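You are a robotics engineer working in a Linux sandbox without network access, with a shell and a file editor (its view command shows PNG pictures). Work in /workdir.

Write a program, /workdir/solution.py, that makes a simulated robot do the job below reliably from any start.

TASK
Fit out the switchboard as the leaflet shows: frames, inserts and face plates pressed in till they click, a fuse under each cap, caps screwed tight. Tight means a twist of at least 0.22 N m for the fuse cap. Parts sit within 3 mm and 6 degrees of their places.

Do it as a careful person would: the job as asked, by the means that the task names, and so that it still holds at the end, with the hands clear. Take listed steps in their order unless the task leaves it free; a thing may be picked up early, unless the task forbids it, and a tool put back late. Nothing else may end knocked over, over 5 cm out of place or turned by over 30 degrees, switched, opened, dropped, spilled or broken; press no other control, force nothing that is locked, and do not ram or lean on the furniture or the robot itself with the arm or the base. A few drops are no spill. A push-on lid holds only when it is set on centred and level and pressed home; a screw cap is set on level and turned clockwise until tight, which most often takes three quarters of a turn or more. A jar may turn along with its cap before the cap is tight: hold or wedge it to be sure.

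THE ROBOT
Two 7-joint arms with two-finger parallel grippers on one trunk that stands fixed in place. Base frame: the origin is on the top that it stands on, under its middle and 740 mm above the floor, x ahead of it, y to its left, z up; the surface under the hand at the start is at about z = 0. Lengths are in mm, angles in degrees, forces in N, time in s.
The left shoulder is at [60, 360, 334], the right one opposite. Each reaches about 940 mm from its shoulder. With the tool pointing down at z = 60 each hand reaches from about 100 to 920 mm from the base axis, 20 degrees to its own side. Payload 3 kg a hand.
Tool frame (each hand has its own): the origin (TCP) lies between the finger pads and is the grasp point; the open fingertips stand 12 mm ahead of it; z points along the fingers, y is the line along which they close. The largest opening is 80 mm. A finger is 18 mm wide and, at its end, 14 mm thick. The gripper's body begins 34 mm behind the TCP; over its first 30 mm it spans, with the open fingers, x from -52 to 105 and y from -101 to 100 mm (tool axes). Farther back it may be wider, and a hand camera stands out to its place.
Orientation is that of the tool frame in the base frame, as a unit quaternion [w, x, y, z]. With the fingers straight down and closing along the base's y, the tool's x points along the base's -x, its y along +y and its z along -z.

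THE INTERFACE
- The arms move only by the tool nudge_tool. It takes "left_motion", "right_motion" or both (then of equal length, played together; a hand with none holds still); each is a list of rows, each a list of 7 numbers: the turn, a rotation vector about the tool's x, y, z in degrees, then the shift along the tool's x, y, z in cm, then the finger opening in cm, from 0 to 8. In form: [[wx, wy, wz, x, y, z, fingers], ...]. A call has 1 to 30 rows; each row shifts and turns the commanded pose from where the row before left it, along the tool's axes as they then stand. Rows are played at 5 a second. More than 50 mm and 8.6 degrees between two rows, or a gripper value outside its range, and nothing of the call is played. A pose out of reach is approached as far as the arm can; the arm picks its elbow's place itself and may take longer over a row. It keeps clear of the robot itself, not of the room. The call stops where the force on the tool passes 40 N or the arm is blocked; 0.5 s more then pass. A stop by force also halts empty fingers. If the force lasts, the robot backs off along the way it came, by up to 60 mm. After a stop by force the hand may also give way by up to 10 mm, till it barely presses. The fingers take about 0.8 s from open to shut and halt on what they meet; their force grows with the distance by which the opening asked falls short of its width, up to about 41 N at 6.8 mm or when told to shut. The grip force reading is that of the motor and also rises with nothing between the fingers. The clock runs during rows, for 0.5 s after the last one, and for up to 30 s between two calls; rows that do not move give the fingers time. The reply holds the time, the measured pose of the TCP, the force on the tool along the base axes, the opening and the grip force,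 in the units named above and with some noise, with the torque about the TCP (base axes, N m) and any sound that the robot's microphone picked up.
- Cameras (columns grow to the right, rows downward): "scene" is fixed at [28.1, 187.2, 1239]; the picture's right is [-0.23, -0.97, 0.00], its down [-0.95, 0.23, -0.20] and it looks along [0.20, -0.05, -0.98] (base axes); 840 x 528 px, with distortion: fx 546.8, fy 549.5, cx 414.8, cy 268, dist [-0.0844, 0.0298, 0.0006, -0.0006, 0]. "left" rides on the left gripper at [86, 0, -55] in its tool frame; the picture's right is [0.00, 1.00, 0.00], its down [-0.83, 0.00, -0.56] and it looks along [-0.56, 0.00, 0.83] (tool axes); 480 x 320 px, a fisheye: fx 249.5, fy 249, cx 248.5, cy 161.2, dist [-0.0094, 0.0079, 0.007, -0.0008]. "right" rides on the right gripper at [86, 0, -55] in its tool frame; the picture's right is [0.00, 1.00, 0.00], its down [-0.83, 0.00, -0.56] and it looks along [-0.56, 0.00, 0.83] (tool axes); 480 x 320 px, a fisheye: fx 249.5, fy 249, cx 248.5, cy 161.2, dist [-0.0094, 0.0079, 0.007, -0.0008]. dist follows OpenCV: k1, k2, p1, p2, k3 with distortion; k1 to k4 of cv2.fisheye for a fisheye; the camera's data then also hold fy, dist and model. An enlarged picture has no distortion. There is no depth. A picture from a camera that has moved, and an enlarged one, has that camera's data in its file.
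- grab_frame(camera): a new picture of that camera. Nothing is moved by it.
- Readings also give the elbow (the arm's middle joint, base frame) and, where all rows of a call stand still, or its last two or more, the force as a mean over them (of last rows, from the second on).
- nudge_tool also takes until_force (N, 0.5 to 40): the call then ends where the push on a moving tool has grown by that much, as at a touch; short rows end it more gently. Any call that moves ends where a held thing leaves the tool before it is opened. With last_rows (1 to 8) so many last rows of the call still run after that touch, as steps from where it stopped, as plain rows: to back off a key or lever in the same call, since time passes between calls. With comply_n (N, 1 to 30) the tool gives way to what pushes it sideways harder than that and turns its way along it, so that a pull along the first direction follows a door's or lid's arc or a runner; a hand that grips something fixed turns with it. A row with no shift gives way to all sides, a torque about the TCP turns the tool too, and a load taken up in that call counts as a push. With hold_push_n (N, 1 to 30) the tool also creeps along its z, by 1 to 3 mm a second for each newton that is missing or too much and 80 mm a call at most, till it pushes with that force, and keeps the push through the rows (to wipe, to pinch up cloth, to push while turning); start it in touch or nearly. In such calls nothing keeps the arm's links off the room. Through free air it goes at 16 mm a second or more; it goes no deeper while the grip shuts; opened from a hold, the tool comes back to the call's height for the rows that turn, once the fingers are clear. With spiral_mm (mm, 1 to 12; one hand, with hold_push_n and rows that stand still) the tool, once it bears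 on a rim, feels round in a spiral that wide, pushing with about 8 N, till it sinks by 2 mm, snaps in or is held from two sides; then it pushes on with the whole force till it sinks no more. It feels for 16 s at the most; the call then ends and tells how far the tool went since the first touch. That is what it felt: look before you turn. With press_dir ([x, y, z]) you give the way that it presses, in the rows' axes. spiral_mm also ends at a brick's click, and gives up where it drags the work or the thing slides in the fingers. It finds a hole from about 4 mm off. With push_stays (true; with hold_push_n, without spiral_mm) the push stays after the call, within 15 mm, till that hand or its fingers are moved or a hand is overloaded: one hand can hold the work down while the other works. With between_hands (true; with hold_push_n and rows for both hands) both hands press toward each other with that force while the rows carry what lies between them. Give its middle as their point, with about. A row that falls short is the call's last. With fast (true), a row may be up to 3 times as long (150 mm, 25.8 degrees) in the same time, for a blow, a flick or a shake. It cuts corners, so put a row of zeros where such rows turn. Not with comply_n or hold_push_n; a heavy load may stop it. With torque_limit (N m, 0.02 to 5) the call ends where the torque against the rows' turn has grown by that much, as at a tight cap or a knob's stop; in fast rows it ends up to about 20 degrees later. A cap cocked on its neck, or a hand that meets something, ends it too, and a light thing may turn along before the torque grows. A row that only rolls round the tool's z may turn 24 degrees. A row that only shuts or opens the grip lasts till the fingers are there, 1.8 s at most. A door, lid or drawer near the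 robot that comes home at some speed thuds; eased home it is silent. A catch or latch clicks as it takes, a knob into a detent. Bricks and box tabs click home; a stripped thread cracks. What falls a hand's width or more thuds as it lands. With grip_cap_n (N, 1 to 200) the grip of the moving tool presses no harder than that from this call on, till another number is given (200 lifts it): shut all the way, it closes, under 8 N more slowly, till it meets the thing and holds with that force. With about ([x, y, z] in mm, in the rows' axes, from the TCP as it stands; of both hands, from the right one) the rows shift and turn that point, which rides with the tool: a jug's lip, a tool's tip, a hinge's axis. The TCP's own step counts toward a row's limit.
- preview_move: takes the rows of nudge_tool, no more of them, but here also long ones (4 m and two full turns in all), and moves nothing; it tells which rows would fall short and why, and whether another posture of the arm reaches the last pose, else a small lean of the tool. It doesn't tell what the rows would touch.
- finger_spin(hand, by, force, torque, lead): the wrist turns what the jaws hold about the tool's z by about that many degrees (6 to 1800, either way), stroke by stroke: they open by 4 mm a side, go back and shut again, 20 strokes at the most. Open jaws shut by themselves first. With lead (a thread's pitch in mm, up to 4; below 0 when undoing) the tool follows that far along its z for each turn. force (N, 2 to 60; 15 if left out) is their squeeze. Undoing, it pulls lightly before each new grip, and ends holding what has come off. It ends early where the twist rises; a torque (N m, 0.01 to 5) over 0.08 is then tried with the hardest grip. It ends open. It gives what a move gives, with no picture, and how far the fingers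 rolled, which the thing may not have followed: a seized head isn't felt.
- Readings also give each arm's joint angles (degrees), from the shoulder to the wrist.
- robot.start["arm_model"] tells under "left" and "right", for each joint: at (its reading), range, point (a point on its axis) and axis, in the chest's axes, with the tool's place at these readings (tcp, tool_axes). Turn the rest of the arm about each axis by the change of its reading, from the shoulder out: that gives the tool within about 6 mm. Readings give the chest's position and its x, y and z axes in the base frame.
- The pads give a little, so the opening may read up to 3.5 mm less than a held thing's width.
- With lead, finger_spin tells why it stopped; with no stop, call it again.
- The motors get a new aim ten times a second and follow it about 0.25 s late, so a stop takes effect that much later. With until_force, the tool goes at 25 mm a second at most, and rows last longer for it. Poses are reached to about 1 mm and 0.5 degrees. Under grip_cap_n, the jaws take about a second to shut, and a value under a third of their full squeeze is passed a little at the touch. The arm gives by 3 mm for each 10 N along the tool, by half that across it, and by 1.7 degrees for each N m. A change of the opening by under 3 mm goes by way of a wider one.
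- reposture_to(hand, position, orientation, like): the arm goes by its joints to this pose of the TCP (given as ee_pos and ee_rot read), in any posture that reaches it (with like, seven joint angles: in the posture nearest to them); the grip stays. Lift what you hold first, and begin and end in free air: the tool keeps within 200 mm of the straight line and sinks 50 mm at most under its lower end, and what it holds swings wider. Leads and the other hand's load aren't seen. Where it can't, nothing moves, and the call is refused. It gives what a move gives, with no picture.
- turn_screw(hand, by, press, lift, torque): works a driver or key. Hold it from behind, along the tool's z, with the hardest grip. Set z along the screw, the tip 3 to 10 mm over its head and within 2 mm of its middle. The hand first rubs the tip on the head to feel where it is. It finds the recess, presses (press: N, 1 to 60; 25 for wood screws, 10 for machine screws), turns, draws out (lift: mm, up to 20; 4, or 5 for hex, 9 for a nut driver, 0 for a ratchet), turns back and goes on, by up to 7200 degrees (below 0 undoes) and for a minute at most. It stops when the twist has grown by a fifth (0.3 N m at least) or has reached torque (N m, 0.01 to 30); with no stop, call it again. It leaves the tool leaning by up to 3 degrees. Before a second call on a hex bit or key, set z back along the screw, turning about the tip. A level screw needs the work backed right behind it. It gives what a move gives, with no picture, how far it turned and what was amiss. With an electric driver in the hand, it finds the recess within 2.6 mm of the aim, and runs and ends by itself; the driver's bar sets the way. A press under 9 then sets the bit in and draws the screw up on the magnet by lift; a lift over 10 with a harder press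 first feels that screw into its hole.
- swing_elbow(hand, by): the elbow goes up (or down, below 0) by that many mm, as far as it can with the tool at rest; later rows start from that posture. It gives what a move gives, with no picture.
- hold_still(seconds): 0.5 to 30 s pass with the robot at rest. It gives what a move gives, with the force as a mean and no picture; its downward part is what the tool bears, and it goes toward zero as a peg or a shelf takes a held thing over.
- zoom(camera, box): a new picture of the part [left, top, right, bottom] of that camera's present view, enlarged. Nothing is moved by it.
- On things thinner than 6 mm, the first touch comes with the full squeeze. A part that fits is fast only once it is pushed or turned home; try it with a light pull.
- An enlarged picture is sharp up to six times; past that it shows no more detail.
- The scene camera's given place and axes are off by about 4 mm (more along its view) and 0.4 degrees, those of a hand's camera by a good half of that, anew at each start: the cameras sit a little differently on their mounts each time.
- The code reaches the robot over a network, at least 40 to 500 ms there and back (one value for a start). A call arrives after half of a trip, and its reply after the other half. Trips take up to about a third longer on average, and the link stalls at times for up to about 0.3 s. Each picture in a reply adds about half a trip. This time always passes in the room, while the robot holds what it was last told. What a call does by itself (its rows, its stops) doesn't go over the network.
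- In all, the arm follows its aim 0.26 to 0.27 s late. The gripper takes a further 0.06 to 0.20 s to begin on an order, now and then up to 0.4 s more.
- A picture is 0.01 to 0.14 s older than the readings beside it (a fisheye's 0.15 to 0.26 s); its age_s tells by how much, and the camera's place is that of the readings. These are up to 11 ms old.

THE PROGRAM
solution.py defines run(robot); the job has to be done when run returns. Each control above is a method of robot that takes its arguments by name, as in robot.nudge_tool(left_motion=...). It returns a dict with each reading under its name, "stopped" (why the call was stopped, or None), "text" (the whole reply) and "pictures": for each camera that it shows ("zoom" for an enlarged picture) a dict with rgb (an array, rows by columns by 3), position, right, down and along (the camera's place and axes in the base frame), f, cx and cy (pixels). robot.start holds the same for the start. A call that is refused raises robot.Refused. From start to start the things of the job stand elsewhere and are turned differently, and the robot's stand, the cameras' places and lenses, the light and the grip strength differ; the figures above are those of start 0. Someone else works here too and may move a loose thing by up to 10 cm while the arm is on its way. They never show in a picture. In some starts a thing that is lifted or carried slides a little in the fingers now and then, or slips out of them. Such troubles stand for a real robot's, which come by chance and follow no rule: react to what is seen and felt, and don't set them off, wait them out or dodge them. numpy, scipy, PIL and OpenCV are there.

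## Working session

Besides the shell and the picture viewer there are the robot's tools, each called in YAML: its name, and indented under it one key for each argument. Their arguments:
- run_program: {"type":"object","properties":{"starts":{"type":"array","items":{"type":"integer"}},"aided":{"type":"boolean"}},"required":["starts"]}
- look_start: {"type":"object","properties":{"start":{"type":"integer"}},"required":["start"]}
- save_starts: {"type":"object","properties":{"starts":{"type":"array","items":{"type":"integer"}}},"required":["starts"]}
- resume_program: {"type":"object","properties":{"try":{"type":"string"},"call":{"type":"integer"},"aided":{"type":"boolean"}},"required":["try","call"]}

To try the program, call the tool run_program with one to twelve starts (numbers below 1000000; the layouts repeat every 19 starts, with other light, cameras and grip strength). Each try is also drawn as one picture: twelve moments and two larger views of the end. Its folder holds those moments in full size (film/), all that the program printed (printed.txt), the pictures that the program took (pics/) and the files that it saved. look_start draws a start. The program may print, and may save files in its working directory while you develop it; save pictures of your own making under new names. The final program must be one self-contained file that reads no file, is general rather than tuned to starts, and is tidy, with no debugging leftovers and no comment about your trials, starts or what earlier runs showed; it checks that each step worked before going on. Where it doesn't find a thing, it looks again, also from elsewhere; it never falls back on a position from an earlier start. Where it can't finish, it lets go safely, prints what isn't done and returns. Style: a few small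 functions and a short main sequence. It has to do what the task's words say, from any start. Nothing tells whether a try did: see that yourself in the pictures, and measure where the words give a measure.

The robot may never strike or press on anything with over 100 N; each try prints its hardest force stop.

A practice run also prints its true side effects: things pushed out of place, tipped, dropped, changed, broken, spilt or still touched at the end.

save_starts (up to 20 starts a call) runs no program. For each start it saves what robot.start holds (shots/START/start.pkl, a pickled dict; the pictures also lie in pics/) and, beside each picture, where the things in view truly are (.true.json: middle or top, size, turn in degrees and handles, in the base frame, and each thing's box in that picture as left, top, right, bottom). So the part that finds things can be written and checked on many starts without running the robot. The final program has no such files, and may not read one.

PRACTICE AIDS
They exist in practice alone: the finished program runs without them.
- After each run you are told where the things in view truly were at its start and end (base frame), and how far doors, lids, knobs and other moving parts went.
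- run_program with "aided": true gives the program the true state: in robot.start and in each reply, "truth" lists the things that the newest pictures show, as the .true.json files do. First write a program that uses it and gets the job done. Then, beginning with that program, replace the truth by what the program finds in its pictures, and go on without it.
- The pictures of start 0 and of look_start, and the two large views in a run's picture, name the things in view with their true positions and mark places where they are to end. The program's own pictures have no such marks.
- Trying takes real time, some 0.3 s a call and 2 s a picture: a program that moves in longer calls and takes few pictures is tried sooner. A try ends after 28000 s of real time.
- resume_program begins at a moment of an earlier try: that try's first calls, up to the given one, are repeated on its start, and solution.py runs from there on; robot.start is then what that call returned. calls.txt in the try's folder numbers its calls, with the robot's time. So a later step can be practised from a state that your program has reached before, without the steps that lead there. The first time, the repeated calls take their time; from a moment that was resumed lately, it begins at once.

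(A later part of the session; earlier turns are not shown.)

View /workdir/runs/002_start2/film.png

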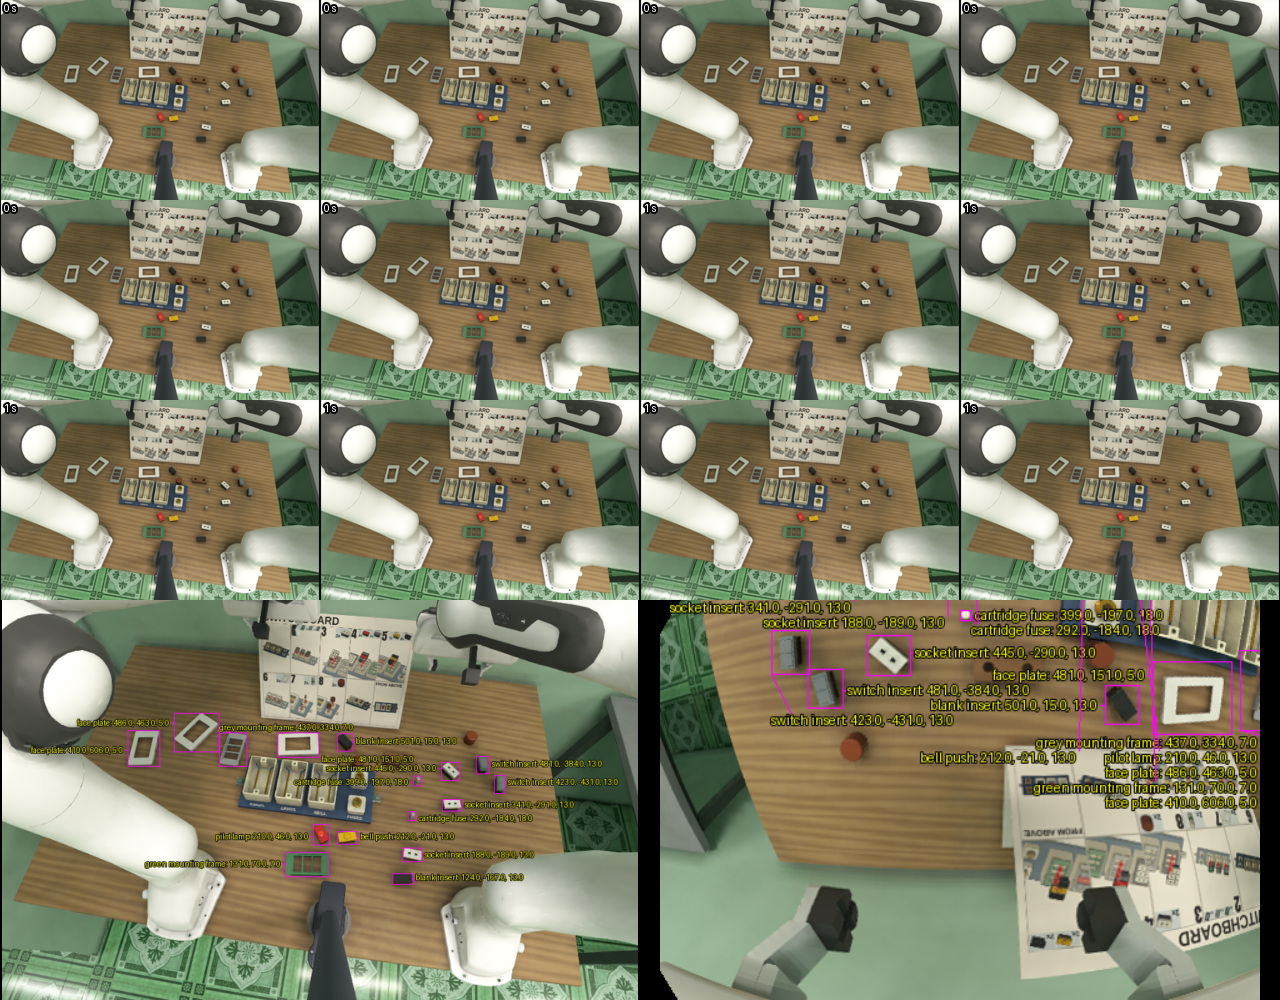

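View /workdir/runs/002_start2/pics/001_zoom.png

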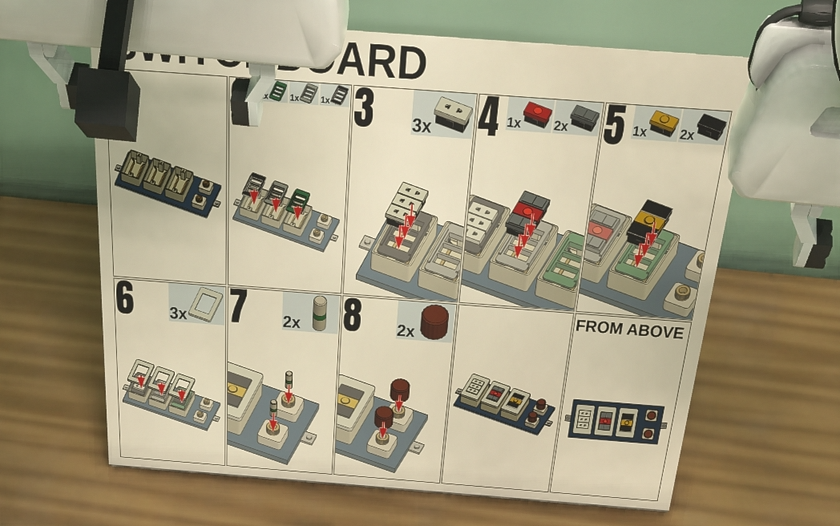

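View /workdir/runs/002_start2/pics/003_zoom.png

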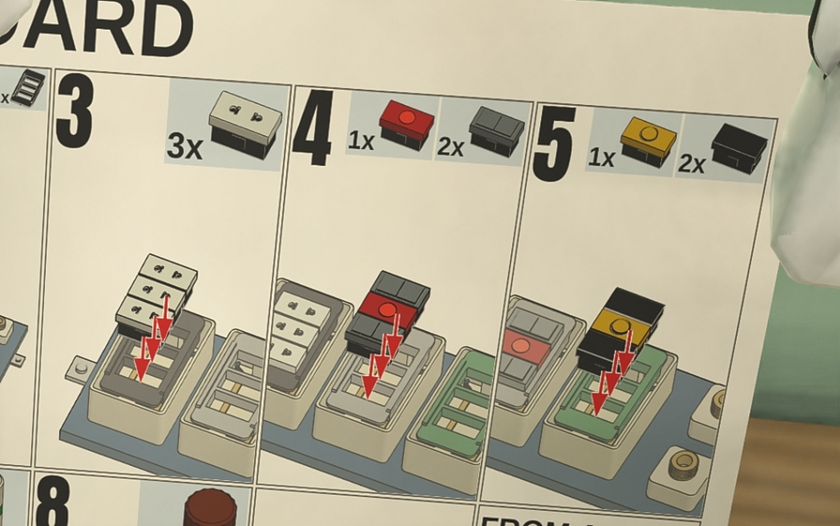

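View /workdir/runs/002_start2/pics/006_zoom.png

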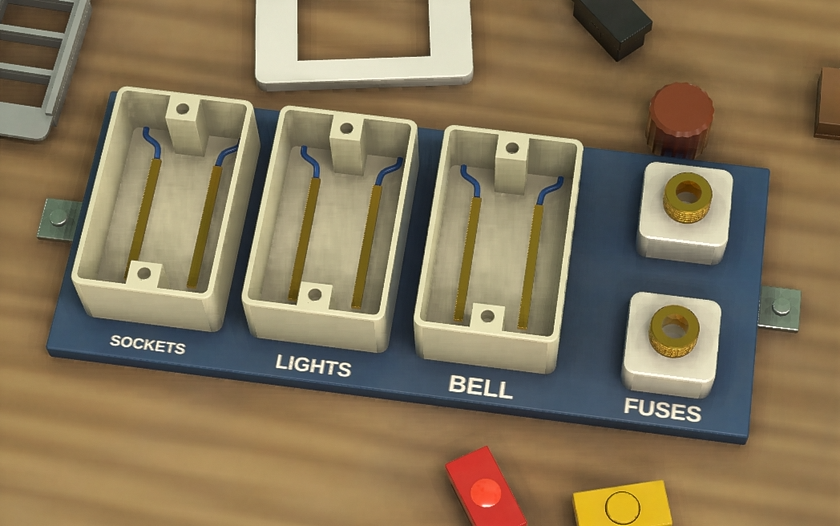

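View /workdir/runs/002_start2/pics/002_zoom.png

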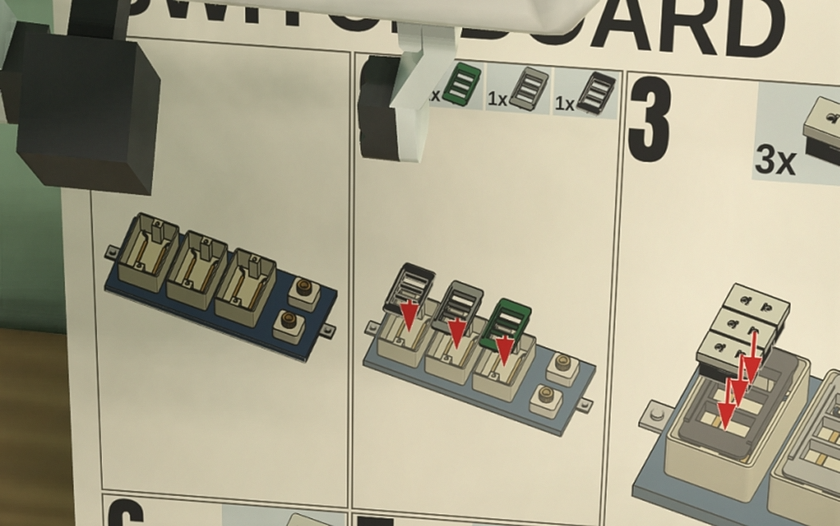

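View /workdir/runs/002_start2/pics/005_zoom.png

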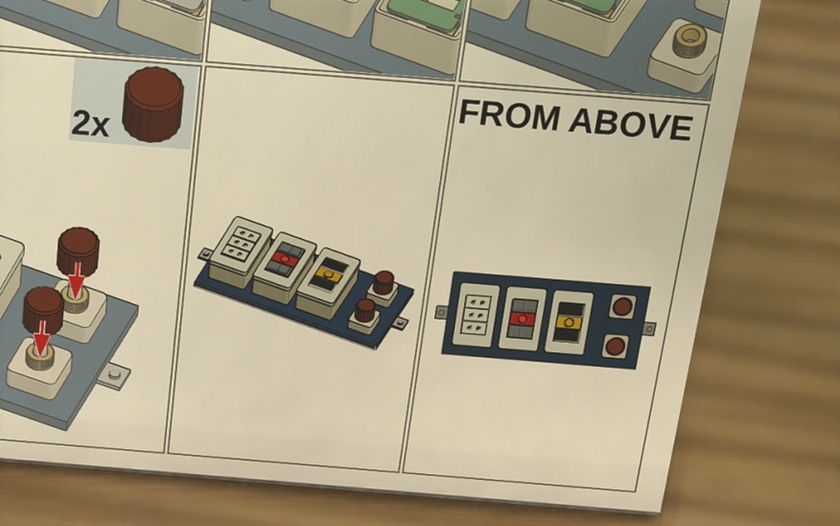

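View /workdir/runs/002_start2/pics/004_zoom.png

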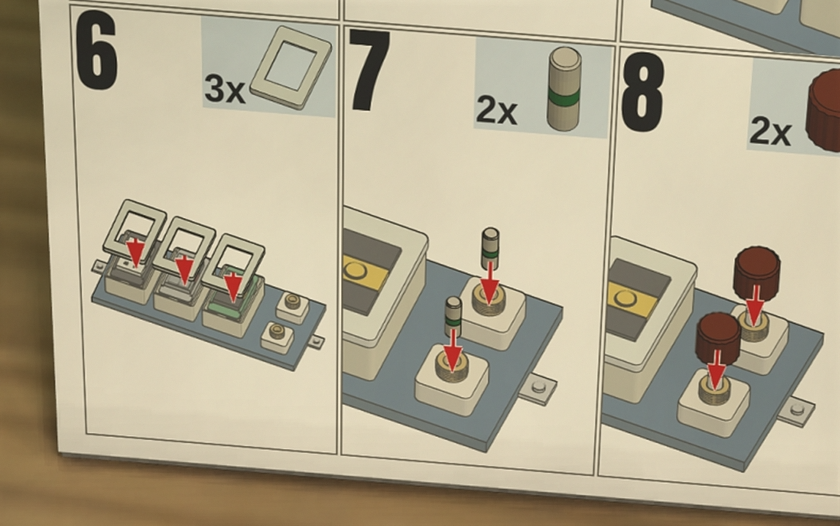

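```bash
cd /workdir; python3 -c "
import json,pickle,collections,numpy as np
for i in range(19):
    seen={}
    for c in ['scene','left','right']:
        for t in json.load(open(f'shots/{i}/pics/000_{c}.true.json'))['things']:
            seen[(t['name'],tuple(t['centre']))]=t
    print(i,len(seen),[ (t['name'],t['centre'],t['tilt'],t['yaw']) for t in seen.values() if t['tilt']!=0 or t['name']=='fuse cap'])
    print('   ',' '.join(f\"{t['name'][:4]}({t['centre'][0]:.0f},{t['centre'][1]:.0f})\" for t in sorted(seen.values(),key=lambda t:-t['centre'][1])))
"
python3 -c "
import cv2, numpy as np
ims=[cv2.resize(cv2.imread(f'/workdir/shots/{i}/pics/000_scene.png'),None,fx=.75,fy=.75,interpolation=cv2.INTER_AREA) for i in range(12,19)]
ims+= [np.zeros_like(ims[0])]*2
cv2.imwrite('/workdir/pics/m12.png',np.vstack([np.hstack(ims[k:k+3]) for k in (0,3,6)]))
"
```

```text
0 16 []
    face(467,643) face(464,471) blac(250,412) face(483,331) gree(144,177) blan(210,58) swit(187,-23) bell(132,-120) blan(327,-150) sock(562,-157) cart(274,-172) pilo(650,-224) cart(517,-231) swit(168,-232) sock(221,-299) sock(422,-400)
1 16 [('cartridge fuse', [370.0, 10.0, 6.0], 90, 90.0), ('fuse cap', [228.0, -65.0, 15.0], 0, 83.0)]
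    grey(289,724) face(435,723) gree(619,530) face(383,487) blac(161,197) face(512,179) cart(254,118) sock(509,63) cart(370,10) fuse(228,-65) bell(75,-73) sock(305,-102) pilo(555,-115) swit(454,-187) swit(81,-211) blan(387,-259)
2 16 []
    face(410,606) face(486,463) grey(437,334) face(481,151) gree(131,70) pilo(210,46) blan(501,15) bell(212,-21) blan(124,-167) cart(292,-184) sock(188,-189) cart(399,-197) sock(445,-290) sock(341,-291) swit(481,-384) swit(423,-431)
3 16 []
    face(290,848) grey(245,668) gree(201,521) blac(-17,507) face(465,481) blan(439,323) pilo(176,230) sock(139,147) sock(461,98) sock(103,36) bell(190,34) swit(356,-43) swit(234,-47) cart(340,-136) blan(351,-219) cart(429,-231)
4 16 []
    grey(238,385) face(465,231) gree(162,197) blac(341,191) face(527,130) cart(454,-18) cart(451,-87) blan(512,-137) sock(102,-202) sock(485,-249) pilo(249,-311) bell(152,-479) sock(423,-537) blan(570,-549) swit(301,-628) swit(368,-631)
5 16 []
    grey(182,683) face(438,548) blac(108,544) gree(280,498) face(490,234) sock(113,104) cart(458,65) cart(276,14) swit(526,12) pilo(403,-23) blan(585,-135) sock(493,-155) swit(413,-160) sock(319,-231) bell(502,-241) blan(173,-276)
6 16 []
    blac(269,752) face(350,587) grey(131,545) gree(347,444) face(487,437) cart(467,183) blan(227,126) sock(148,84) cart(138,30) swit(234,-3) sock(551,-79) sock(643,-91) bell(120,-97) swit(282,-138) blan(396,-165) pilo(505,-274)
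7 16 []
    face(477,270) grey(314,264) blac(327,154) face(495,60) gree(113,50) sock(478,-97) cart(433,-160) cart(228,-250) sock(622,-325) sock(215,-400) bell(307,-422) blan(563,-469) swit(119,-474) blan(436,-508) pilo(497,-541) swit(253,-606)
8 16 []
    blac(320,596) grey(73,545) face(487,518) gree(288,471) face(502,374) blan(468,116) sock(181,75) swit(591,-17) swit(179,-46) cart(78,-58) blan(254,-87) bell(604,-106) sock(500,-127) sock(411,-140) cart(578,-195) pilo(347,-226)
9 16 []
    gree(105,219) face(535,132) blac(348,78) grey(163,5) face(497,-40) pilo(186,-151) cart(470,-163) bell(163,-236) swit(224,-248) cart(471,-254) sock(245,-453) swit(624,-553) sock(181,-573) sock(461,-603) blan(255,-681) blan(391,-713)
10 16 []
    grey(250,779) gree(305,620) face(516,523) blac(219,480) face(495,423) pilo(239,266) swit(504,142) sock(140,92) blan(185,-45) sock(558,-86) swit(312,-103) bell(126,-156) cart(489,-166) cart(551,-194) sock(408,-220) blan(376,-327)
11 16 []
    grey(233,707) face(493,549) blac(114,491) gree(276,482) face(471,441) sock(444,232) cart(493,204) pilo(164,110) cart(525,49) bell(101,-12) swit(268,-26) blan(397,-110) blan(286,-130) sock(454,-140) sock(526,-201) swit(184,-255)
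12 16 []
    face(608,591) face(558,472) blac(206,447) face(411,372) cart(398,242) gree(82,223) cart(475,198) sock(441,132) blan(186,127) sock(111,39) blan(83,-32) pilo(235,-115) bell(147,-181) swit(398,-184) sock(500,-212) swit(489,-330)
13 16 []
    gree(360,431) grey(246,314) face(494,222) blac(328,203) face(485,125) blan(464,-109) swit(486,-172) sock(179,-204) blan(210,-268) cart(226,-370) sock(410,-444) pilo(217,-456) swit(485,-482) cart(552,-499) bell(308,-518) sock(331,-591)
14 16 []
    gree(123,680) blac(426,518) grey(123,517) face(666,513) face(518,420) bell(185,97) sock(463,76) cart(162,30) pilo(214,-55) blan(400,-137) cart(227,-163) blan(543,-182) swit(329,-217) swit(382,-225) sock(266,-247) sock(519,-277)
15 16 []
    grey(331,542) face(581,493) blac(161,474) face(487,346) cart(250,250) gree(164,223) pilo(476,151) sock(161,56) blan(507,46) swit(124,-80) bell(280,-80) sock(375,-132) blan(442,-141) swit(290,-145) cart(260,-229) sock(453,-276)
16 16 []
    blac(413,336) face(426,183) grey(302,112) gree(152,107) face(464,35) cart(448,-129) blan(500,-238) sock(193,-284) swit(200,-422) cart(266,-445) blan(568,-545) pilo(405,-548) swit(152,-649) bell(287,-677) sock(553,-708) sock(383,-753)
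17 16 []
    grey(310,364) face(458,364) face(371,191) blac(158,163) sock(211,15) face(489,-96) gree(151,-146) sock(325,-359) swit(571,-366) blan(372,-433) cart(302,-441) pilo(248,-444) sock(182,-447) swit(336,-512) bell(174,-551) blan(373,-585)
18 16 []
    face(536,763) grey(349,700) face(485,588) gree(354,481) blac(178,251) sock(162,123) cart(219,64) swit(84,57) blan(86,-34) sock(620,-40) bell(264,-60) swit(73,-106) pilo(281,-112) sock(387,-120) blan(307,-177) cart(445,-233)
```

View /workdir/pics/m12.png

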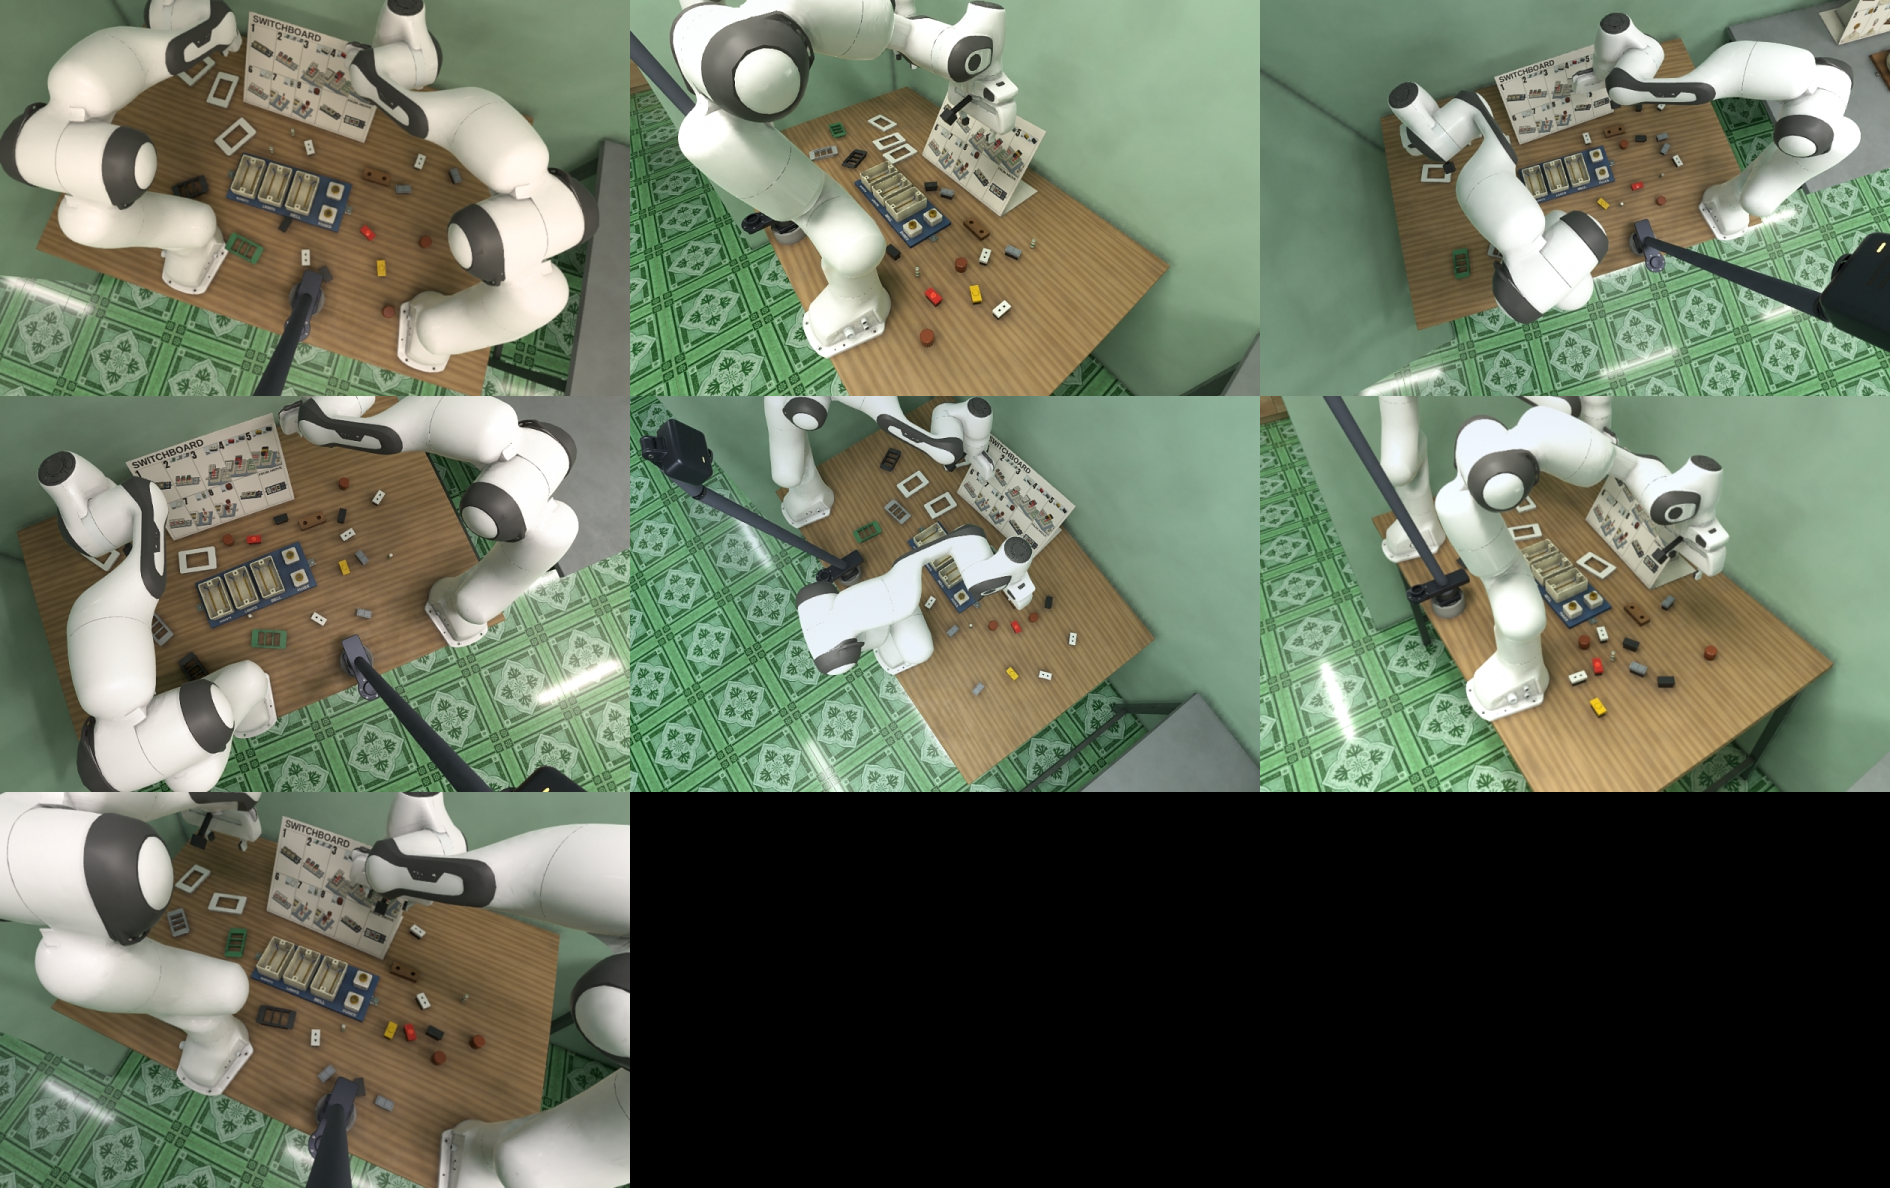

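```bash
cd /workdir; cat > solution.py <<'E'
import numpy as np, time, os, sys
from scipy.spatial.transform import Rotation as Ro
def show(r,t0):
    print('---- real %.2f'%(time.time()-t0)); print(r['text']); print([k for k in r if k not in('text',)], list(r['pictures']))
def run(robot):
    print(os.getcwd(), os.listdir('.'), os.path.exists('/workdir/shots'), sys.version, os.cpu_count())
    print([a for a in dir(robot) if not a.startswith('_')])
    t0=time.time(); r=robot.nudge_tool(right_motion=[[0,0,0,3,0,0,8]]*4); show(r,t0)
    t0=time.time(); r=robot.preview_move(right_motion=[[0,0,0,30,0,0,8],[0,0,0,0,0,30,8],[0,0,170,0,0,0,8]]); show(r,t0)
    t0=time.time(); r=robot.preview_move(right_motion=[[0,0,0,28,0,0,8],[0,0,0,0,16,0,8],[0,0,0,0,0,33,8]]); show(r,t0)
    t0=time.time(); r=robot.reposture_to(hand='right',position=[400,-250,200],orientation=[0,1,0,0]); show(r,t0)
    t0=time.time(); r=robot.grab_frame(camera='right'); show(r,t0)
    t0=time.time(); r=robot.zoom(camera='right',box=[120,0,360,160]); show(r,t0)
    t0=time.time(); r=robot.hold_still(seconds=10); show(r,t0)
    t0=time.time(); r=robot.nudge_tool(right_motion=[[0,0,0,0,0,0,0]]*5); show(r,t0)
    t0=time.time(); r=robot.grab_frame(camera='right'); show(r,t0)
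E
```

```text
(no output)
```

run_program:
  starts: [2]

```text
start 2: the program ran to its end; ended at 19 s after 9 calls; force stops 0; side effects: none; picture: runs/003_start2/film.png
truly, at the start (base frame, mm): cartridge fuse middle [399.0, -197.0, 18.0], turned -97.0 degrees; cartridge fuse middle [292.0, -184.0, 18.0], turned 59.0 degrees; socket insert middle [341.0, -291.0, 13.0], turned 100.0 degrees; socket insert middle [188.0, -189.0, 13.0], turned 86.0 degrees; socket insert middle [445.0, -290.0, 13.0], turned 45.0 degrees; face plate middle [481.0, 151.0, 5.0], turned 10.0 degrees; grey mounting frame middle [437.0, 334.0, 7.0], turned -92.0 degrees; switch insert middle [423.0, -431.0, 13.0], turned 175.0 degrees; pilot lamp middle [210.0, 46.0, 13.0], turned 33.0 degrees; switch insert middle [481.0, -384.0, 13.0], turned -172.0 degrees; face plate middle [486.0, 463.0, 5.0], turned -118.0 degrees; green mounting frame middle [131.0, 70.0, 7.0], turned -173.0 degrees; blank insert middle [501.0, 15.0, 13.0], turned -135.0 degrees; bell push middle [212.0, -21.0, 13.0], turned 107.0 degrees; blank insert middle [124.0, -167.0, 13.0], turned 98.0 degrees; face plate middle [410.0, 606.0, 5.0], turned -81.0 degrees
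truly, at the end (base frame, mm): cartridge fuse middle [399.0, -197.0, 18.0], turned -97.0 degrees; cartridge fuse middle [292.0, -184.0, 18.0], turned 59.0 degrees; black mounting frame middle [152.0, 462.0, 7.0], turned 20.0 degrees; socket insert middle [341.0, -291.0, 13.0], turned 100.0 degrees; socket insert middle [188.0, -189.0, 13.0], turned 86.0 degrees; socket insert middle [445.0, -290.0, 13.0], turned 45.0 degrees; face plate middle [481.0, 151.0, 5.0], turned 10.0 degrees; grey mounting frame middle [437.0, 334.0, 7.0], turned -92.0 degrees; switch insert middle [423.0, -431.0, 13.0], turned 175.0 degrees; pilot lamp middle [210.0, 46.0, 13.0], turned 33.0 degrees; switch insert middle [481.0, -384.0, 13.0], turned -172.0 degrees; face plate middle [486.0, 463.0, 5.0], turned -118.0 degrees; green mounting frame middle [131.0, 70.0, 7.0], turned -173.0 degrees; blank insert middle [501.0, 15.0, 13.0], turned -135.0 degrees; bell push middle [212.0, -21.0, 13.0], turned 107.0 degrees; blank insert middle [124.0, -167.0, 13.0], turned 98.0 degrees
 0.01, -0.04]
left_grip_width: 80.1
left_finger_force: 0.0
left_joint angles: [13.0, -4.3, 4.7, 122.4, 0.4, 61.9, 17.5]
left_elbow: [116.0, 340.5, 654.7]
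right_ee_pos: [400.1, -249.7, 199.9]
right_ee_rot: [-0.002, 1.0, -0.001, 0.001]
right_contact_force: [-0.5, -0.1, -0.2]
right_mean force: [-0.03, 0.02, 0.02]
right_wrist_torque: [-0.01, 0.01, 0.02]
right_grip_width: 79.8
right_finger_force: 0.0
right_joint angles: [86.8, -59.4, -73.8, 156.8, -62.9, 67.9, -117.2]
right_elbow: [122.6, -624.5, 514.5]
chest position: [-0.0, 0.1, 333.9]
chest axes: [[1.0, 0.0, 0.0], [0.0, 1.0, 0.0], [0.0, 0.0, 1.0]]
head pan, tilt: [8.1, 65.0]
['stopped', 'time_s', 'left_ee_pos', 'left_ee_rot', 'left_contact_force', 'left_mean force', 'left_wrist_torque', 'left_grip_width', 'left_finger_force', 'left_joint angles', 'left_elbow', 'right_ee_pos', 'right_ee_rot', 'right_contact_force', 'right_mean force', 'right_wrist_torque', 'right_grip_width', 'right_finger_force', 'right_joint angles', 'right_elbow', 'chest position', 'chest axes', 'head pan, tilt', 'pictures'] []
---- real 2.01
time_s: 18.8
left_ee_pos: [559.1, 199.2, 339.8]
left_ee_rot: [0.0, 0.0, 1.0, 0.0]
left_contact_force: [0.3, 0.4, 0.7]
left_mean force: [0.12, 0.02, -0.02]
left_wrist_torque: [-0.02, -0.02, -0.01]
left_grip_width: 80.1
left_finger_force: 0.0
left_joint angles: [13.0, -4.3, 4.7, 122.4, 0.4, 61.9, 17.5]
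left_elbow: [116.0, 340.5, 654.7]
right_ee_pos: [400.1, -249.8, 199.9]
right_ee_rot: [-0.002, 1.0, -0.001, 0.001]
right_contact_force: [-0.6, 0.4, -0.6]
right_mean force: [0.09, 0.08, -0.05]
right_wrist_torque: [-0.01, -0.02, -0.04]
right_grip_width: 0.0
right_finger_force: 18.6
right_joint angles: [86.8, -59.4, -73.8, 156.8, -62.9, 67.9, -117.2]
right_elbow: [122.6, -624.5, 514.5]
right joints allow a turn about the tool's z of: [270.0, -100.0]
chest position: [-0.0, 0.1, 333.9]
chest axes: [[1.0, 0.0, 0.0], [0.0, 1.0, 0.0], [0.0, 0.0, 1.0]]
head pan, tilt: [8.1, 65.0]
['stopped', 'time_s', 'left_ee_pos', 'left_ee_rot', 'left_contact_force', 'left_mean force', 'left_wrist_torque', 'left_grip_width', 'left_finger_force', 'left_joint angles', 'left_elbow', 'right_ee_pos', 'right_ee_rot', 'right_contact_force', 'right_mean force', 'right_wrist_torque', 'right_grip_width', 'right_finger_force', 'right_joint angles', 'right_elbow', "right joints allow a turn about the tool's z of", 'chest position', 'chest axes', 'head pan, tilt', 'pictures'] []
---- real 1.07
taken
['stopped', 'taken', 'pictures'] ['right']
```

```bash
cd /workdir; grep -v '^left_\|^chest' runs/003_start2/printed.txt | cut -c1-600 | head -80; ls runs/003_start2/pics; cat runs/003_start2/calls.txt
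```

```text
/workdir/runs/003_start2 ['.link', 'solution.py', 'printed.txt', 'pics'] True 3.13.15 (main, Aug  5 2026, 12:25:43) [GCC 15.3.0] 2
['Refused', 'start']
---- real 0.68
time_s: 1.5
right_ee_pos: [367.9, -193.1, 350.9]
right_ee_rot: [0.002, 0.0, 1.0, 0.0]
right_contact_force: [-0.5, 0.6, -0.1]
right_wrist_torque: [0.0, -0.01, -0.01]
right_grip_width: 79.8
right_finger_force: 0.2
right_joint angles: [16.2, -37.4, 11.0, 150.4, 7.2, 66.5, 22.1]
right_elbow: [-67.2, -378.4, 634.4]
right joints allow a turn about the tool's z of: [130.0, -290.0]
head pan, tilt: [8.1, 65.0]
['stopped', 'time_s', 'left_ee_pos', 'left_ee_rot', 'left_contact_force', 'left_wrist_torque', 'left_grip_width', 'left_finger_force', 'left_joint angles', 'left_elbow', 'right_ee_pos', 'right_ee_rot', 'right_contact_force', 'right_wrist_torque', 'right_grip_width', 'right_finger_force', 'right_joint angles', 'right_elbow', "right joints allow a turn about the tool's z of", 'chest position', 'chest axes', 'head pan, tilt', 'pictures'] []
---- real 0.51
right hand would fall short: row 2, 3 (row 2: the arm would meet the robot's body; short by 271.0 mm and 0.0 degrees; no clear posture reaches the last pose from here)
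['stopped', 'right hand would fall short', 'pictures'] []
---- real 0.48
right hand would fall short: row 3 (row 3: the arm would meet the robot's body; short by 23.0 mm and 0.0 degrees; no clear posture reaches the last pose from here; it does with the tool turned by [15.0, 0.0, 0.0] degrees about the base axes)
['stopped', 'right hand would fall short', 'pictures'] []
---- real 2.21
time_s: 5.8
right_ee_pos: [400.2, -249.6, 199.8]
right_ee_rot: [-0.002, 1.0, 0.001, 0.001]
right_contact_force: [0.9, 0.0, 0.9]
right_wrist_torque: [-0.02, 0.0, 0.04]
right_grip_width: 79.8
right_finger_force: 0.1
right_joint angles: [86.9, -59.4, -73.8, 156.7, -62.9, 67.9, -117.3]
right_elbow: [122.6, -624.5, 514.5]
head pan, tilt: [8.1, 65.0]
['stopped', 'time_s', 'left_ee_pos', 'left_ee_rot', 'left_contact_force', 'left_wrist_torque', 'left_grip_width', 'left_finger_force', 'left_joint angles', 'left_elbow', 'right_ee_pos', 'right_ee_rot', 'right_contact_force', 'right_wrist_torque', 'right_grip_width', 'right_finger_force', 'right_joint angles', 'right_elbow', 'chest position', 'chest axes', 'head pan, tilt', 'pictures'] []
---- real 1.71
taken
['stopped', 'taken', 'pictures'] ['right']
---- real 1.00
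1.54 times; it has an f, cx and cy of its own
['stopped', '1.54 times; it has an f, cx and cy of its own', 'pictures'] ['zoom']
---- real 4.03
time_s: 16.6
right_ee_pos: [400.1, -249.7, 199.9]
right_ee_rot: [-0.002, 1.0, -0.001, 0.001]
right_contact_force: [-0.5, -0.1, -0.2]
right_mean force: [-0.03, 0.02, 0.02]
right_wrist_torque: [-0.01, 0.01, 0.02]
right_grip_width: 79.8
right_finger_force: 0.0
right_joint angles: [86.8, -59.4, -73.8, 156.8, -62.9, 67.9, -117.2]
right_elbow: [122.6, -624.5, 514.5]
head pan, tilt: [8.1, 65.0]
['stopped', 'time_s', 'left_ee_pos', 'left_ee_rot', 'left_contact_force', 'left_mean force', 'left_wrist_torque', 'left_grip_width', 'left_finger_force', 'left_joint angles', 'left_elbow', 'right_ee_pos', 'right_ee_rot', 'right_contact_force', 'right_mean force', 'right_wrist_torque', 'right_grip_width', 'right_finger_force', 'right_joint angles', 'right_elbow', 'chest position', 'chest axes', 'head pan, tilt', 'pictures'] []
---- real 2.01
time_s: 18.8
right_ee_pos: [400.1, -249.8, 199.9]
right_ee_rot: [-0.002, 1.0, -0.001, 0.001]
right_contact_force: [-0.6, 0.4, -0.6]
right_mean force: [0.09, 0.08, -0.05]
right_wrist_torque: [-0.01, -0.02, -0.04]
right_grip_width: 0.0
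right_finger_force: 18.6
right_joint angles: [86.8, -59.4, -73.8, 156.8, -62.9, 67.9, -117.2]
right_elbow: [122.6, -624.5, 514.5]
right joints allow a turn about the tool's z of: [270.0, -100.0]
head pan, tilt: [8.1, 65.0]
['stopped', 'time_s', 'left_ee_pos', 'left_ee_rot', 'left_contact_force', 'left_mean force', 'left_wrist_torque', 'left_grip_width', 'left_finger_force', 'left_joint angles', 'left_elbow', 'right_ee_pos', 'right_ee_rot', 'right_contact_force', 'right_mean force', 'right_wrist_torque', 'right_grip_width', 'right_finger_force', 'right_joint angles', 'right_elbow', "right joints allow a turn about the tool's z of", 'chest position', 'chest axes', 'head pan, tilt', 'pictures'] []
---- real 1.07
taken
['stopped', 'taken', 'pictures'] ['right']
000_left.json
000_left.png
000_right.json
000_right.png
000_scene.json
000_scene.png
006_right.json
006_right.png
007_zoom.json
007_zoom.png
011_right.json
011_right.png
1 1.5 s nudge_tool
2 1.6 s preview_move
3 1.7 s preview_move
4 5.8 s reposture_to
5 5.8 s grab_frame
6 5.9 s zoom
7 16.6 s hold_still
8 18.8 s nudge_tool
9 18.8 s grab_frame
```

View /workdir/runs/003_start2/film.png

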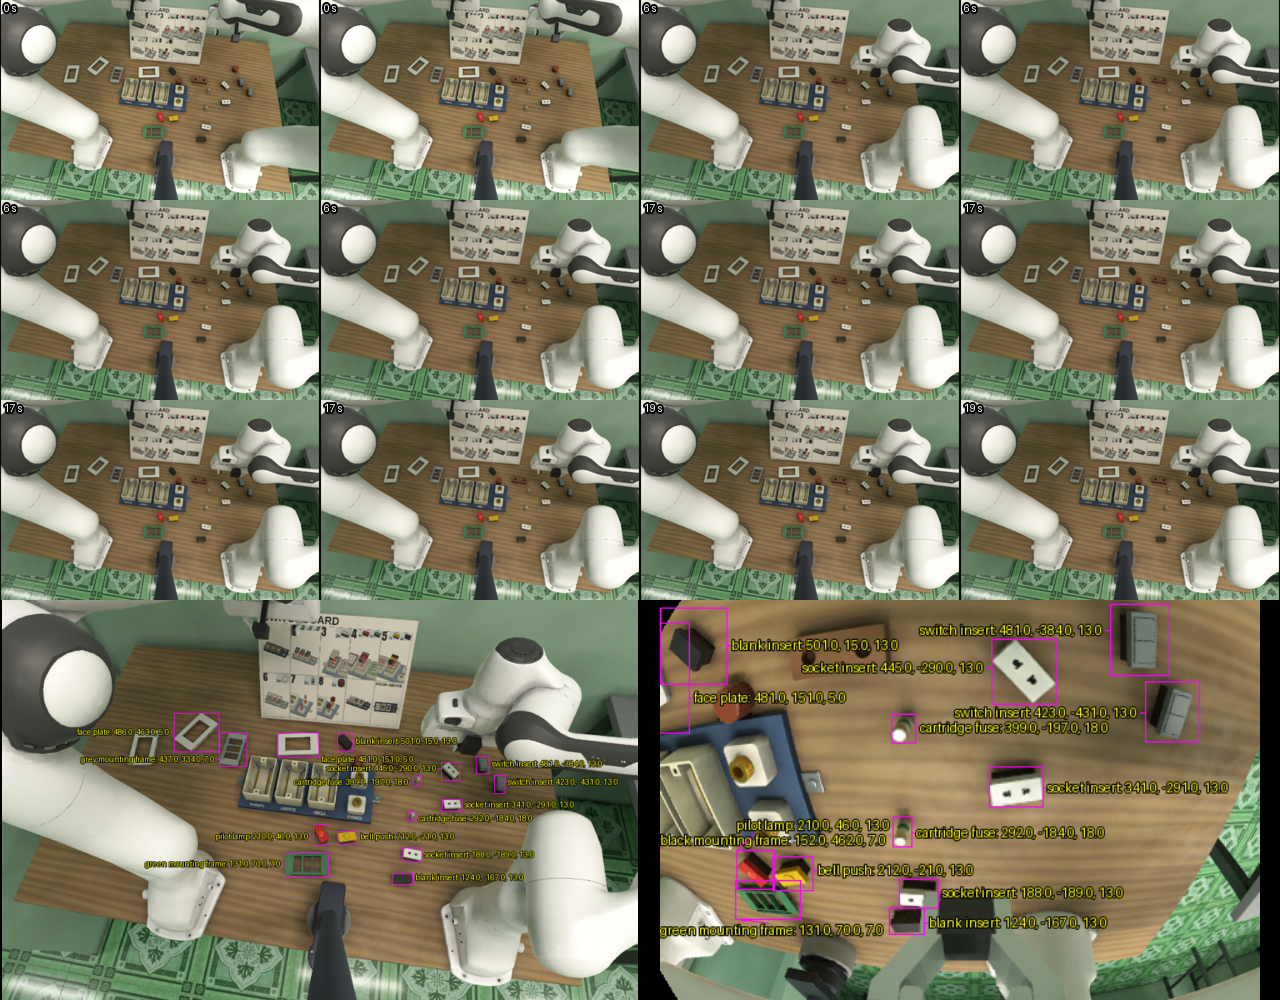

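```bash
mkdir -p /workdir/dev; cd /workdir; cat > dev/ex.py <<'E'
import numpy as np, time, pickle, json
from scipy.spatial.transform import Rotation as Ro, Slerp
def quat2R(q): return Ro.from_quat([q[1],q[2],q[3],q[0]]).as_matrix()
def R2quat(R):
    x,y,z,w=Ro.from_matrix(R).as_quat(); return [float(w),float(x),float(y),float(z)]
def down(yaw):
    "tool z down, tool x heading yaw"
    c,s=np.cos(np.radians(yaw)),np.sin(np.radians(yaw))
    return np.array([[c,s,0],[s,-c,0],[0,0,-1.]])
def roty(a): return Ro.from_euler('y',a,degrees=True).as_matrix()
class Arm:
    def __init__(s,robot,side):
        s.robot=robot; s.side=side; s.open=80; s.read(robot.start)
    def read(s,r):
        s.r=r
        s.p=np.array(r[s.side+'_ee_pos'],float); s.R=quat2R(r[s.side+'_ee_rot']); s.q=np.array(r[s.side+'_joint angles'])
        s.F=np.array(r[s.side+'_contact_force']); s.w=r[s.side+'_grip_width']
        return r
    def rows(s,p,R,step=45,rstep=8,p0=None,R0=None):
        p0=s.p if p0 is None else p0; R0=s.R if R0 is None else R0
        rv=Ro.from_matrix(R0.T@R).as_rotvec()
        n=int(max(1,np.ceil(np.linalg.norm(p-p0)/step),np.ceil(np.degrees(np.linalg.norm(rv))/rstep)))
        out=[];Rc=R0
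        for i in range(n):
            d=Rc.T@(p-p0)/n
            out.append([*np.degrees(rv/n),*(d/10),s.open/10]); Rc=Rc@Ro.from_rotvec(rv/n).as_matrix()
        return [[float(v) for v in r] for r in out]
    def play(s,rows,**k):
        for i in range(0,len(rows),30):
            r=s.read(s.robot.nudge_tool(**{s.side+'_motion':rows[i:i+30]},**k))
            extra=[l for l in r['text'].split('\n') if not l.startswith(('left','right','chest','time_s','head'))]
            if r['stopped'] or extra: print('   !',r['stopped'],extra)
            if r['stopped']: break
        return r
    def go(s,p,R,settle=2,step=45,**k):
        p=np.array(p,float)
        r=s.play(s.rows(p,R,step)+[[0,0,0,0,0,0,s.open/10]]*settle,**k)
        print(s.side,'go',p.round(1),'err',(s.p-p).round(1),np.degrees(Ro.from_matrix(s.R@R.T).as_rotvec()).round(2),'q',s.q,'F',s.F,'t',r['time_s'])
        return r
    def grip(s,w,**k):
        s.open=w; r=s.play([[0,0,0,0,0,0,w/10]],**k); print(s.side,'grip',w,'->',s.w,r[s.side+'_finger_force'],'F',s.F); return r
    def look(s,target,yaw,dist,tilt=0):
        "put camera axis on target; tilt: camera axis from vertical (34 = tool vertical)"
        R=down(yaw)@roty(34.1-tilt)
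        al=R@np.array([-.5624,0,.8268]); cam=np.array(target)-al*dist
        return s.go(cam-R@np.array([86,0,-55.]),R)
    def zoom(s,k=3,c=(248.5,161.2)):
        w,h=240/k,160/k
        return s.robot.zoom(camera=s.side,box=[int(c[0]-w),int(c[1]-h),int(c[0]+w),int(c[1]+h)])['pictures']['zoom']
E
cat > solution.py <<'E'
import sys; sys.path.insert(0,'/workdir/dev')
from ex import *
def run(robot):
    L,R=Arm(robot,'left'),Arm(robot,'right')
    R.go([350,-250,250],down(180),settle=0)
    for i in range(3):
        R.read(robot.hold_still(seconds=.5)); print(R.p,R.r['right_ee_rot'])
    R.play([[0,0,0,0,0,0,8]]);print(R.p)
    R.play([[0,0,0,0,5,0,8]]*2);print(R.p)
    R.play([[0,0,0,0,-5,0,8]]*2);print(R.p)
    R.play([[0,0,0,0,0,0,8]]*4);print(R.p)
    L.go([400,330,300],down(180))
    L.look([437,334,7],180,200,0); L.zoom(2.5)
    L.look([437,334,7],180,170,40); L.zoom(2.5)
    L.go([400,330,200],down(180));L.go([400,330,200],down(90))
    L.look([437,334,7],90,170,45); L.zoom(2.5)
    L.go([400,450,200],down(150))
    L.look([486,463,5],150,170,45); L.zoom(2.2)
    L.look([486,463,5],150,200,0); L.zoom(2.2)
    L.go([350,450,300],down(180))
    R.look([341,-291,13],180,160,0); R.zoom(6)
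    R.look([341,-291,13],180,160,50); R.zoom(6)
    R.go([341,-291,150],down(180)); R.go([341,-291,150],down(270))
    R.look([341,-291,13],270,160,50); R.zoom(6)
    R.go([341,-291,200],down(180))
    R.look([350,140,50],180,240,0); R.zoom(2.5)
    R.look([350,50,50],180,240,0); R.zoom(1.5)
    R.look([350,-30,40],180,180,45); R.zoom(2.5)
    R.look([350,140,50],180,180,45); R.zoom(2.5)
E
```

```text
(no output)
```

run_program:
  starts: [2]

```text
start 2: the program ran to its end; ended at 52 s after 40 calls; force stops 0; side effects: none; picture: runs/004_start2/film.png
truly, at the start (base frame, mm): cartridge fuse middle [399.0, -197.0, 18.0], turned -97.0 degrees; cartridge fuse middle [292.0, -184.0, 18.0], turned 59.0 degrees; socket insert middle [341.0, -291.0, 13.0], turned 100.0 degrees; socket insert middle [188.0, -189.0, 13.0], turned 86.0 degrees; socket insert middle [445.0, -290.0, 13.0], turned 45.0 degrees; face plate middle [481.0, 151.0, 5.0], turned 10.0 degrees; grey mounting frame middle [437.0, 334.0, 7.0], turned -92.0 degrees; switch insert middle [423.0, -431.0, 13.0], turned 175.0 degrees; pilot lamp middle [210.0, 46.0, 13.0], turned 33.0 degrees; switch insert middle [481.0, -384.0, 13.0], turned -172.0 degrees; face plate middle [486.0, 463.0, 5.0], turned -118.0 degrees; green mounting frame middle [131.0, 70.0, 7.0], turned -173.0 degrees; blank insert middle [501.0, 15.0, 13.0], turned -135.0 degrees; bell push middle [212.0, -21.0, 13.0], turned 107.0 degrees; blank insert middle [124.0, -167.0, 13.0], turned 98.0 degrees; face plate middle [410.0, 606.0, 5.0], turned -81.0 degrees
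truly, at the end (base frame, mm): cartridge fuse middle [399.0, -197.0, 18.0], turned -97.0 degrees; cartridge fuse middle [292.0, -184.0, 18.0], turned 59.0 degrees; black mounting frame middle [152.0, 462.0, 7.0], turned 20.0 degrees; socket insert middle [341.0, -291.0, 13.0], turned 100.0 degrees; socket insert middle [188.0, -189.0, 13.0], turned 86.0 degrees; socket insert middle [445.0, -290.0, 13.0], turned 45.0 degrees; face plate middle [481.0, 151.0, 5.0], turned 10.0 degrees; grey mounting frame middle [437.0, 334.0, 7.0], turned -92.0 degrees; switch insert middle [423.0, -431.0, 13.0], turned 175.0 degrees; pilot lamp middle [210.0, 46.0, 13.0], turned 33.0 degrees; switch insert middle [481.0, -384.0, 13.0], turned -172.0 degrees; face plate middle [486.0, 463.0, 5.0], turned -118.0 degrees; green mounting frame middle [131.0, 70.0, 7.0], turned -173.0 degrees; blank insert middle [501.0, 15.0, 13.0], turned -135.0 degrees; bell push middle [212.0, -21.0, 13.0], turned 107.0 degrees; blank insert middle [124.0, -167.0, 13.0], turned 98.0 degrees
] t 15.3
left go [400. 330. 200.] err [ 2.4 -2.9 -0.8] [ 0.11 -0.   -0.34] q [  9.  -22.8  -4.  164.6  -2.6  38.2   7. ] F [ 0.8 -0.8  0.6] t 17.0
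left go [400. 330. 200.] err [-2.2  2.1  1.1] [ 0.08 -0.08  0.16] q [ 24.6 -25.7 -22.9 165.1 -15.4  39.7 -74. ] F [-0.5 -0.5 -0.1] t 20.4
left go [437.  359.6  89.2] err [ 3.  -2.4 -2.8] [ 0.03  0.31 -0.19] q [  41.7    7.5  -38.7  156.2   42.5   23.4 -127. ] F [-0.4 -0.3  0.8] t 22.1
left go [400. 450. 200.] err [-2.3  1.8  2.1] [ 0.08 -0.14  0.09] q [  9.4 -24.3 -27.7 163.1 -17.4  39.9 -32.6] F [ 0.9 -0.6  0.5] t 24.9
left go [463.8 475.8  87.2] err [1.  2.5 0.9] [-0.33 -0.06  0.28] q [ 17.5  11.2 -28.  152.   53.3  15.6 -90.7] F [ 0.5  0.3 -0.9] t 26.8
left go [520.6 443.  111.2] err [-1.1 -0.9  0.1] [ 0.01  0.02 -0.46] q [ 41.8  31.6 -46.4 123.    3.4  62.9 -38.5] F [-0.8  0.6  0.1] t 29.1
left go [350. 450. 300.] err [ 1.4 -2.3 -0.7] [ 0.23 -0.23  0.23] q [ 24.7 -55.5 -39.3 160.8 -33.7  70.9  12.3] F [-0.5  0.4  0. ] t 31.4
right go [ 381.  -291.    79.2] err [-0.6 -1.6 -4.6] [0.   0.09 0.  ] q [  8.7  13.2   0.7 145.5   6.3  55.3   4.4] F [ 0.1  0.8 -0.5] t 33.5
right go [ 316.  -291.    86.2] err [-1.9  0.1  0.6] [-0.23 -0.08 -0.03] q [129.1  20.4 -81.8 170.6 118.4   8.9 -68.1] F [ 0.4 -0.2 -0.1] t 37.9
right go [ 341. -291.  150.] err [ 0.  -1.7  1.7] [-0.11  0.11  0.11] q [ 128.1  -11.3 -108.1  145.2  159.9  -33.  -143.4] F [ 0.9 -0.1  0.7] t 40.5
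right go [ 341. -291.  150.] err [-1.4  1.1 -3.2] [  0.57  -0.57 -15.37] q [ 123.1  -15.  -100.6  146.9  152.1  -32.6 -208.8] F [ 1.4  0.  -0.6] t 43.3
right go [ 341.  -316.    86.2] err [ 2.   1.4 -0.5] [-0.13  0.13  0.26] q [ 109.7  -42.8  -99.7  152.5  120.3  -30.9 -208.9] F [ 0.4  0.8 -1.2] t 44.9
right go [ 341. -291.  200.] err [ -0.8  -5.4 -26.4] [ 2.77 -3.   20.97] q [  96.6  -11.5  -79.7  146.8  163.6  -33.  -170.6] F [ 0.5  0.1 -0.5] t 47.7
right go [389.9 140.  196.2] err [ -49.4 -431.5  -23.5] [  8.85 -36.83  19.25] q [  98.8  -10.9  -81.1  146.6  164.3  -32.7 -170.1] F [ 0.3 -0.4  0.5] t 48.5
right go [389.9  50.  196.2] err [ -50.1 -337.5  -24.7] [  8.85 -36.83  19.25] q [ 100.3  -10.6  -82.   146.5  164.7  -32.5 -169.7] F [-0.5 -0.7 -1. ] t 49.4
right go [317.3 -30.  129.3] err [   7.  -103.    19.2] [0.63 3.19 7.9 ] q [ 164.   -17.7 -110.   141.6  138.   -32.9  -99.8] F [ 0.7 -0.3  0.3] t 50.9
right go [317.3 140.  139.3] err [   6.4 -269.7    9.5] [1.18 3.19 8.18] q [ 164.   -17.7 -109.8  141.5  138.   -32.5  -99.7] F [-0.8 -0.3  0. ] t 51.9
```

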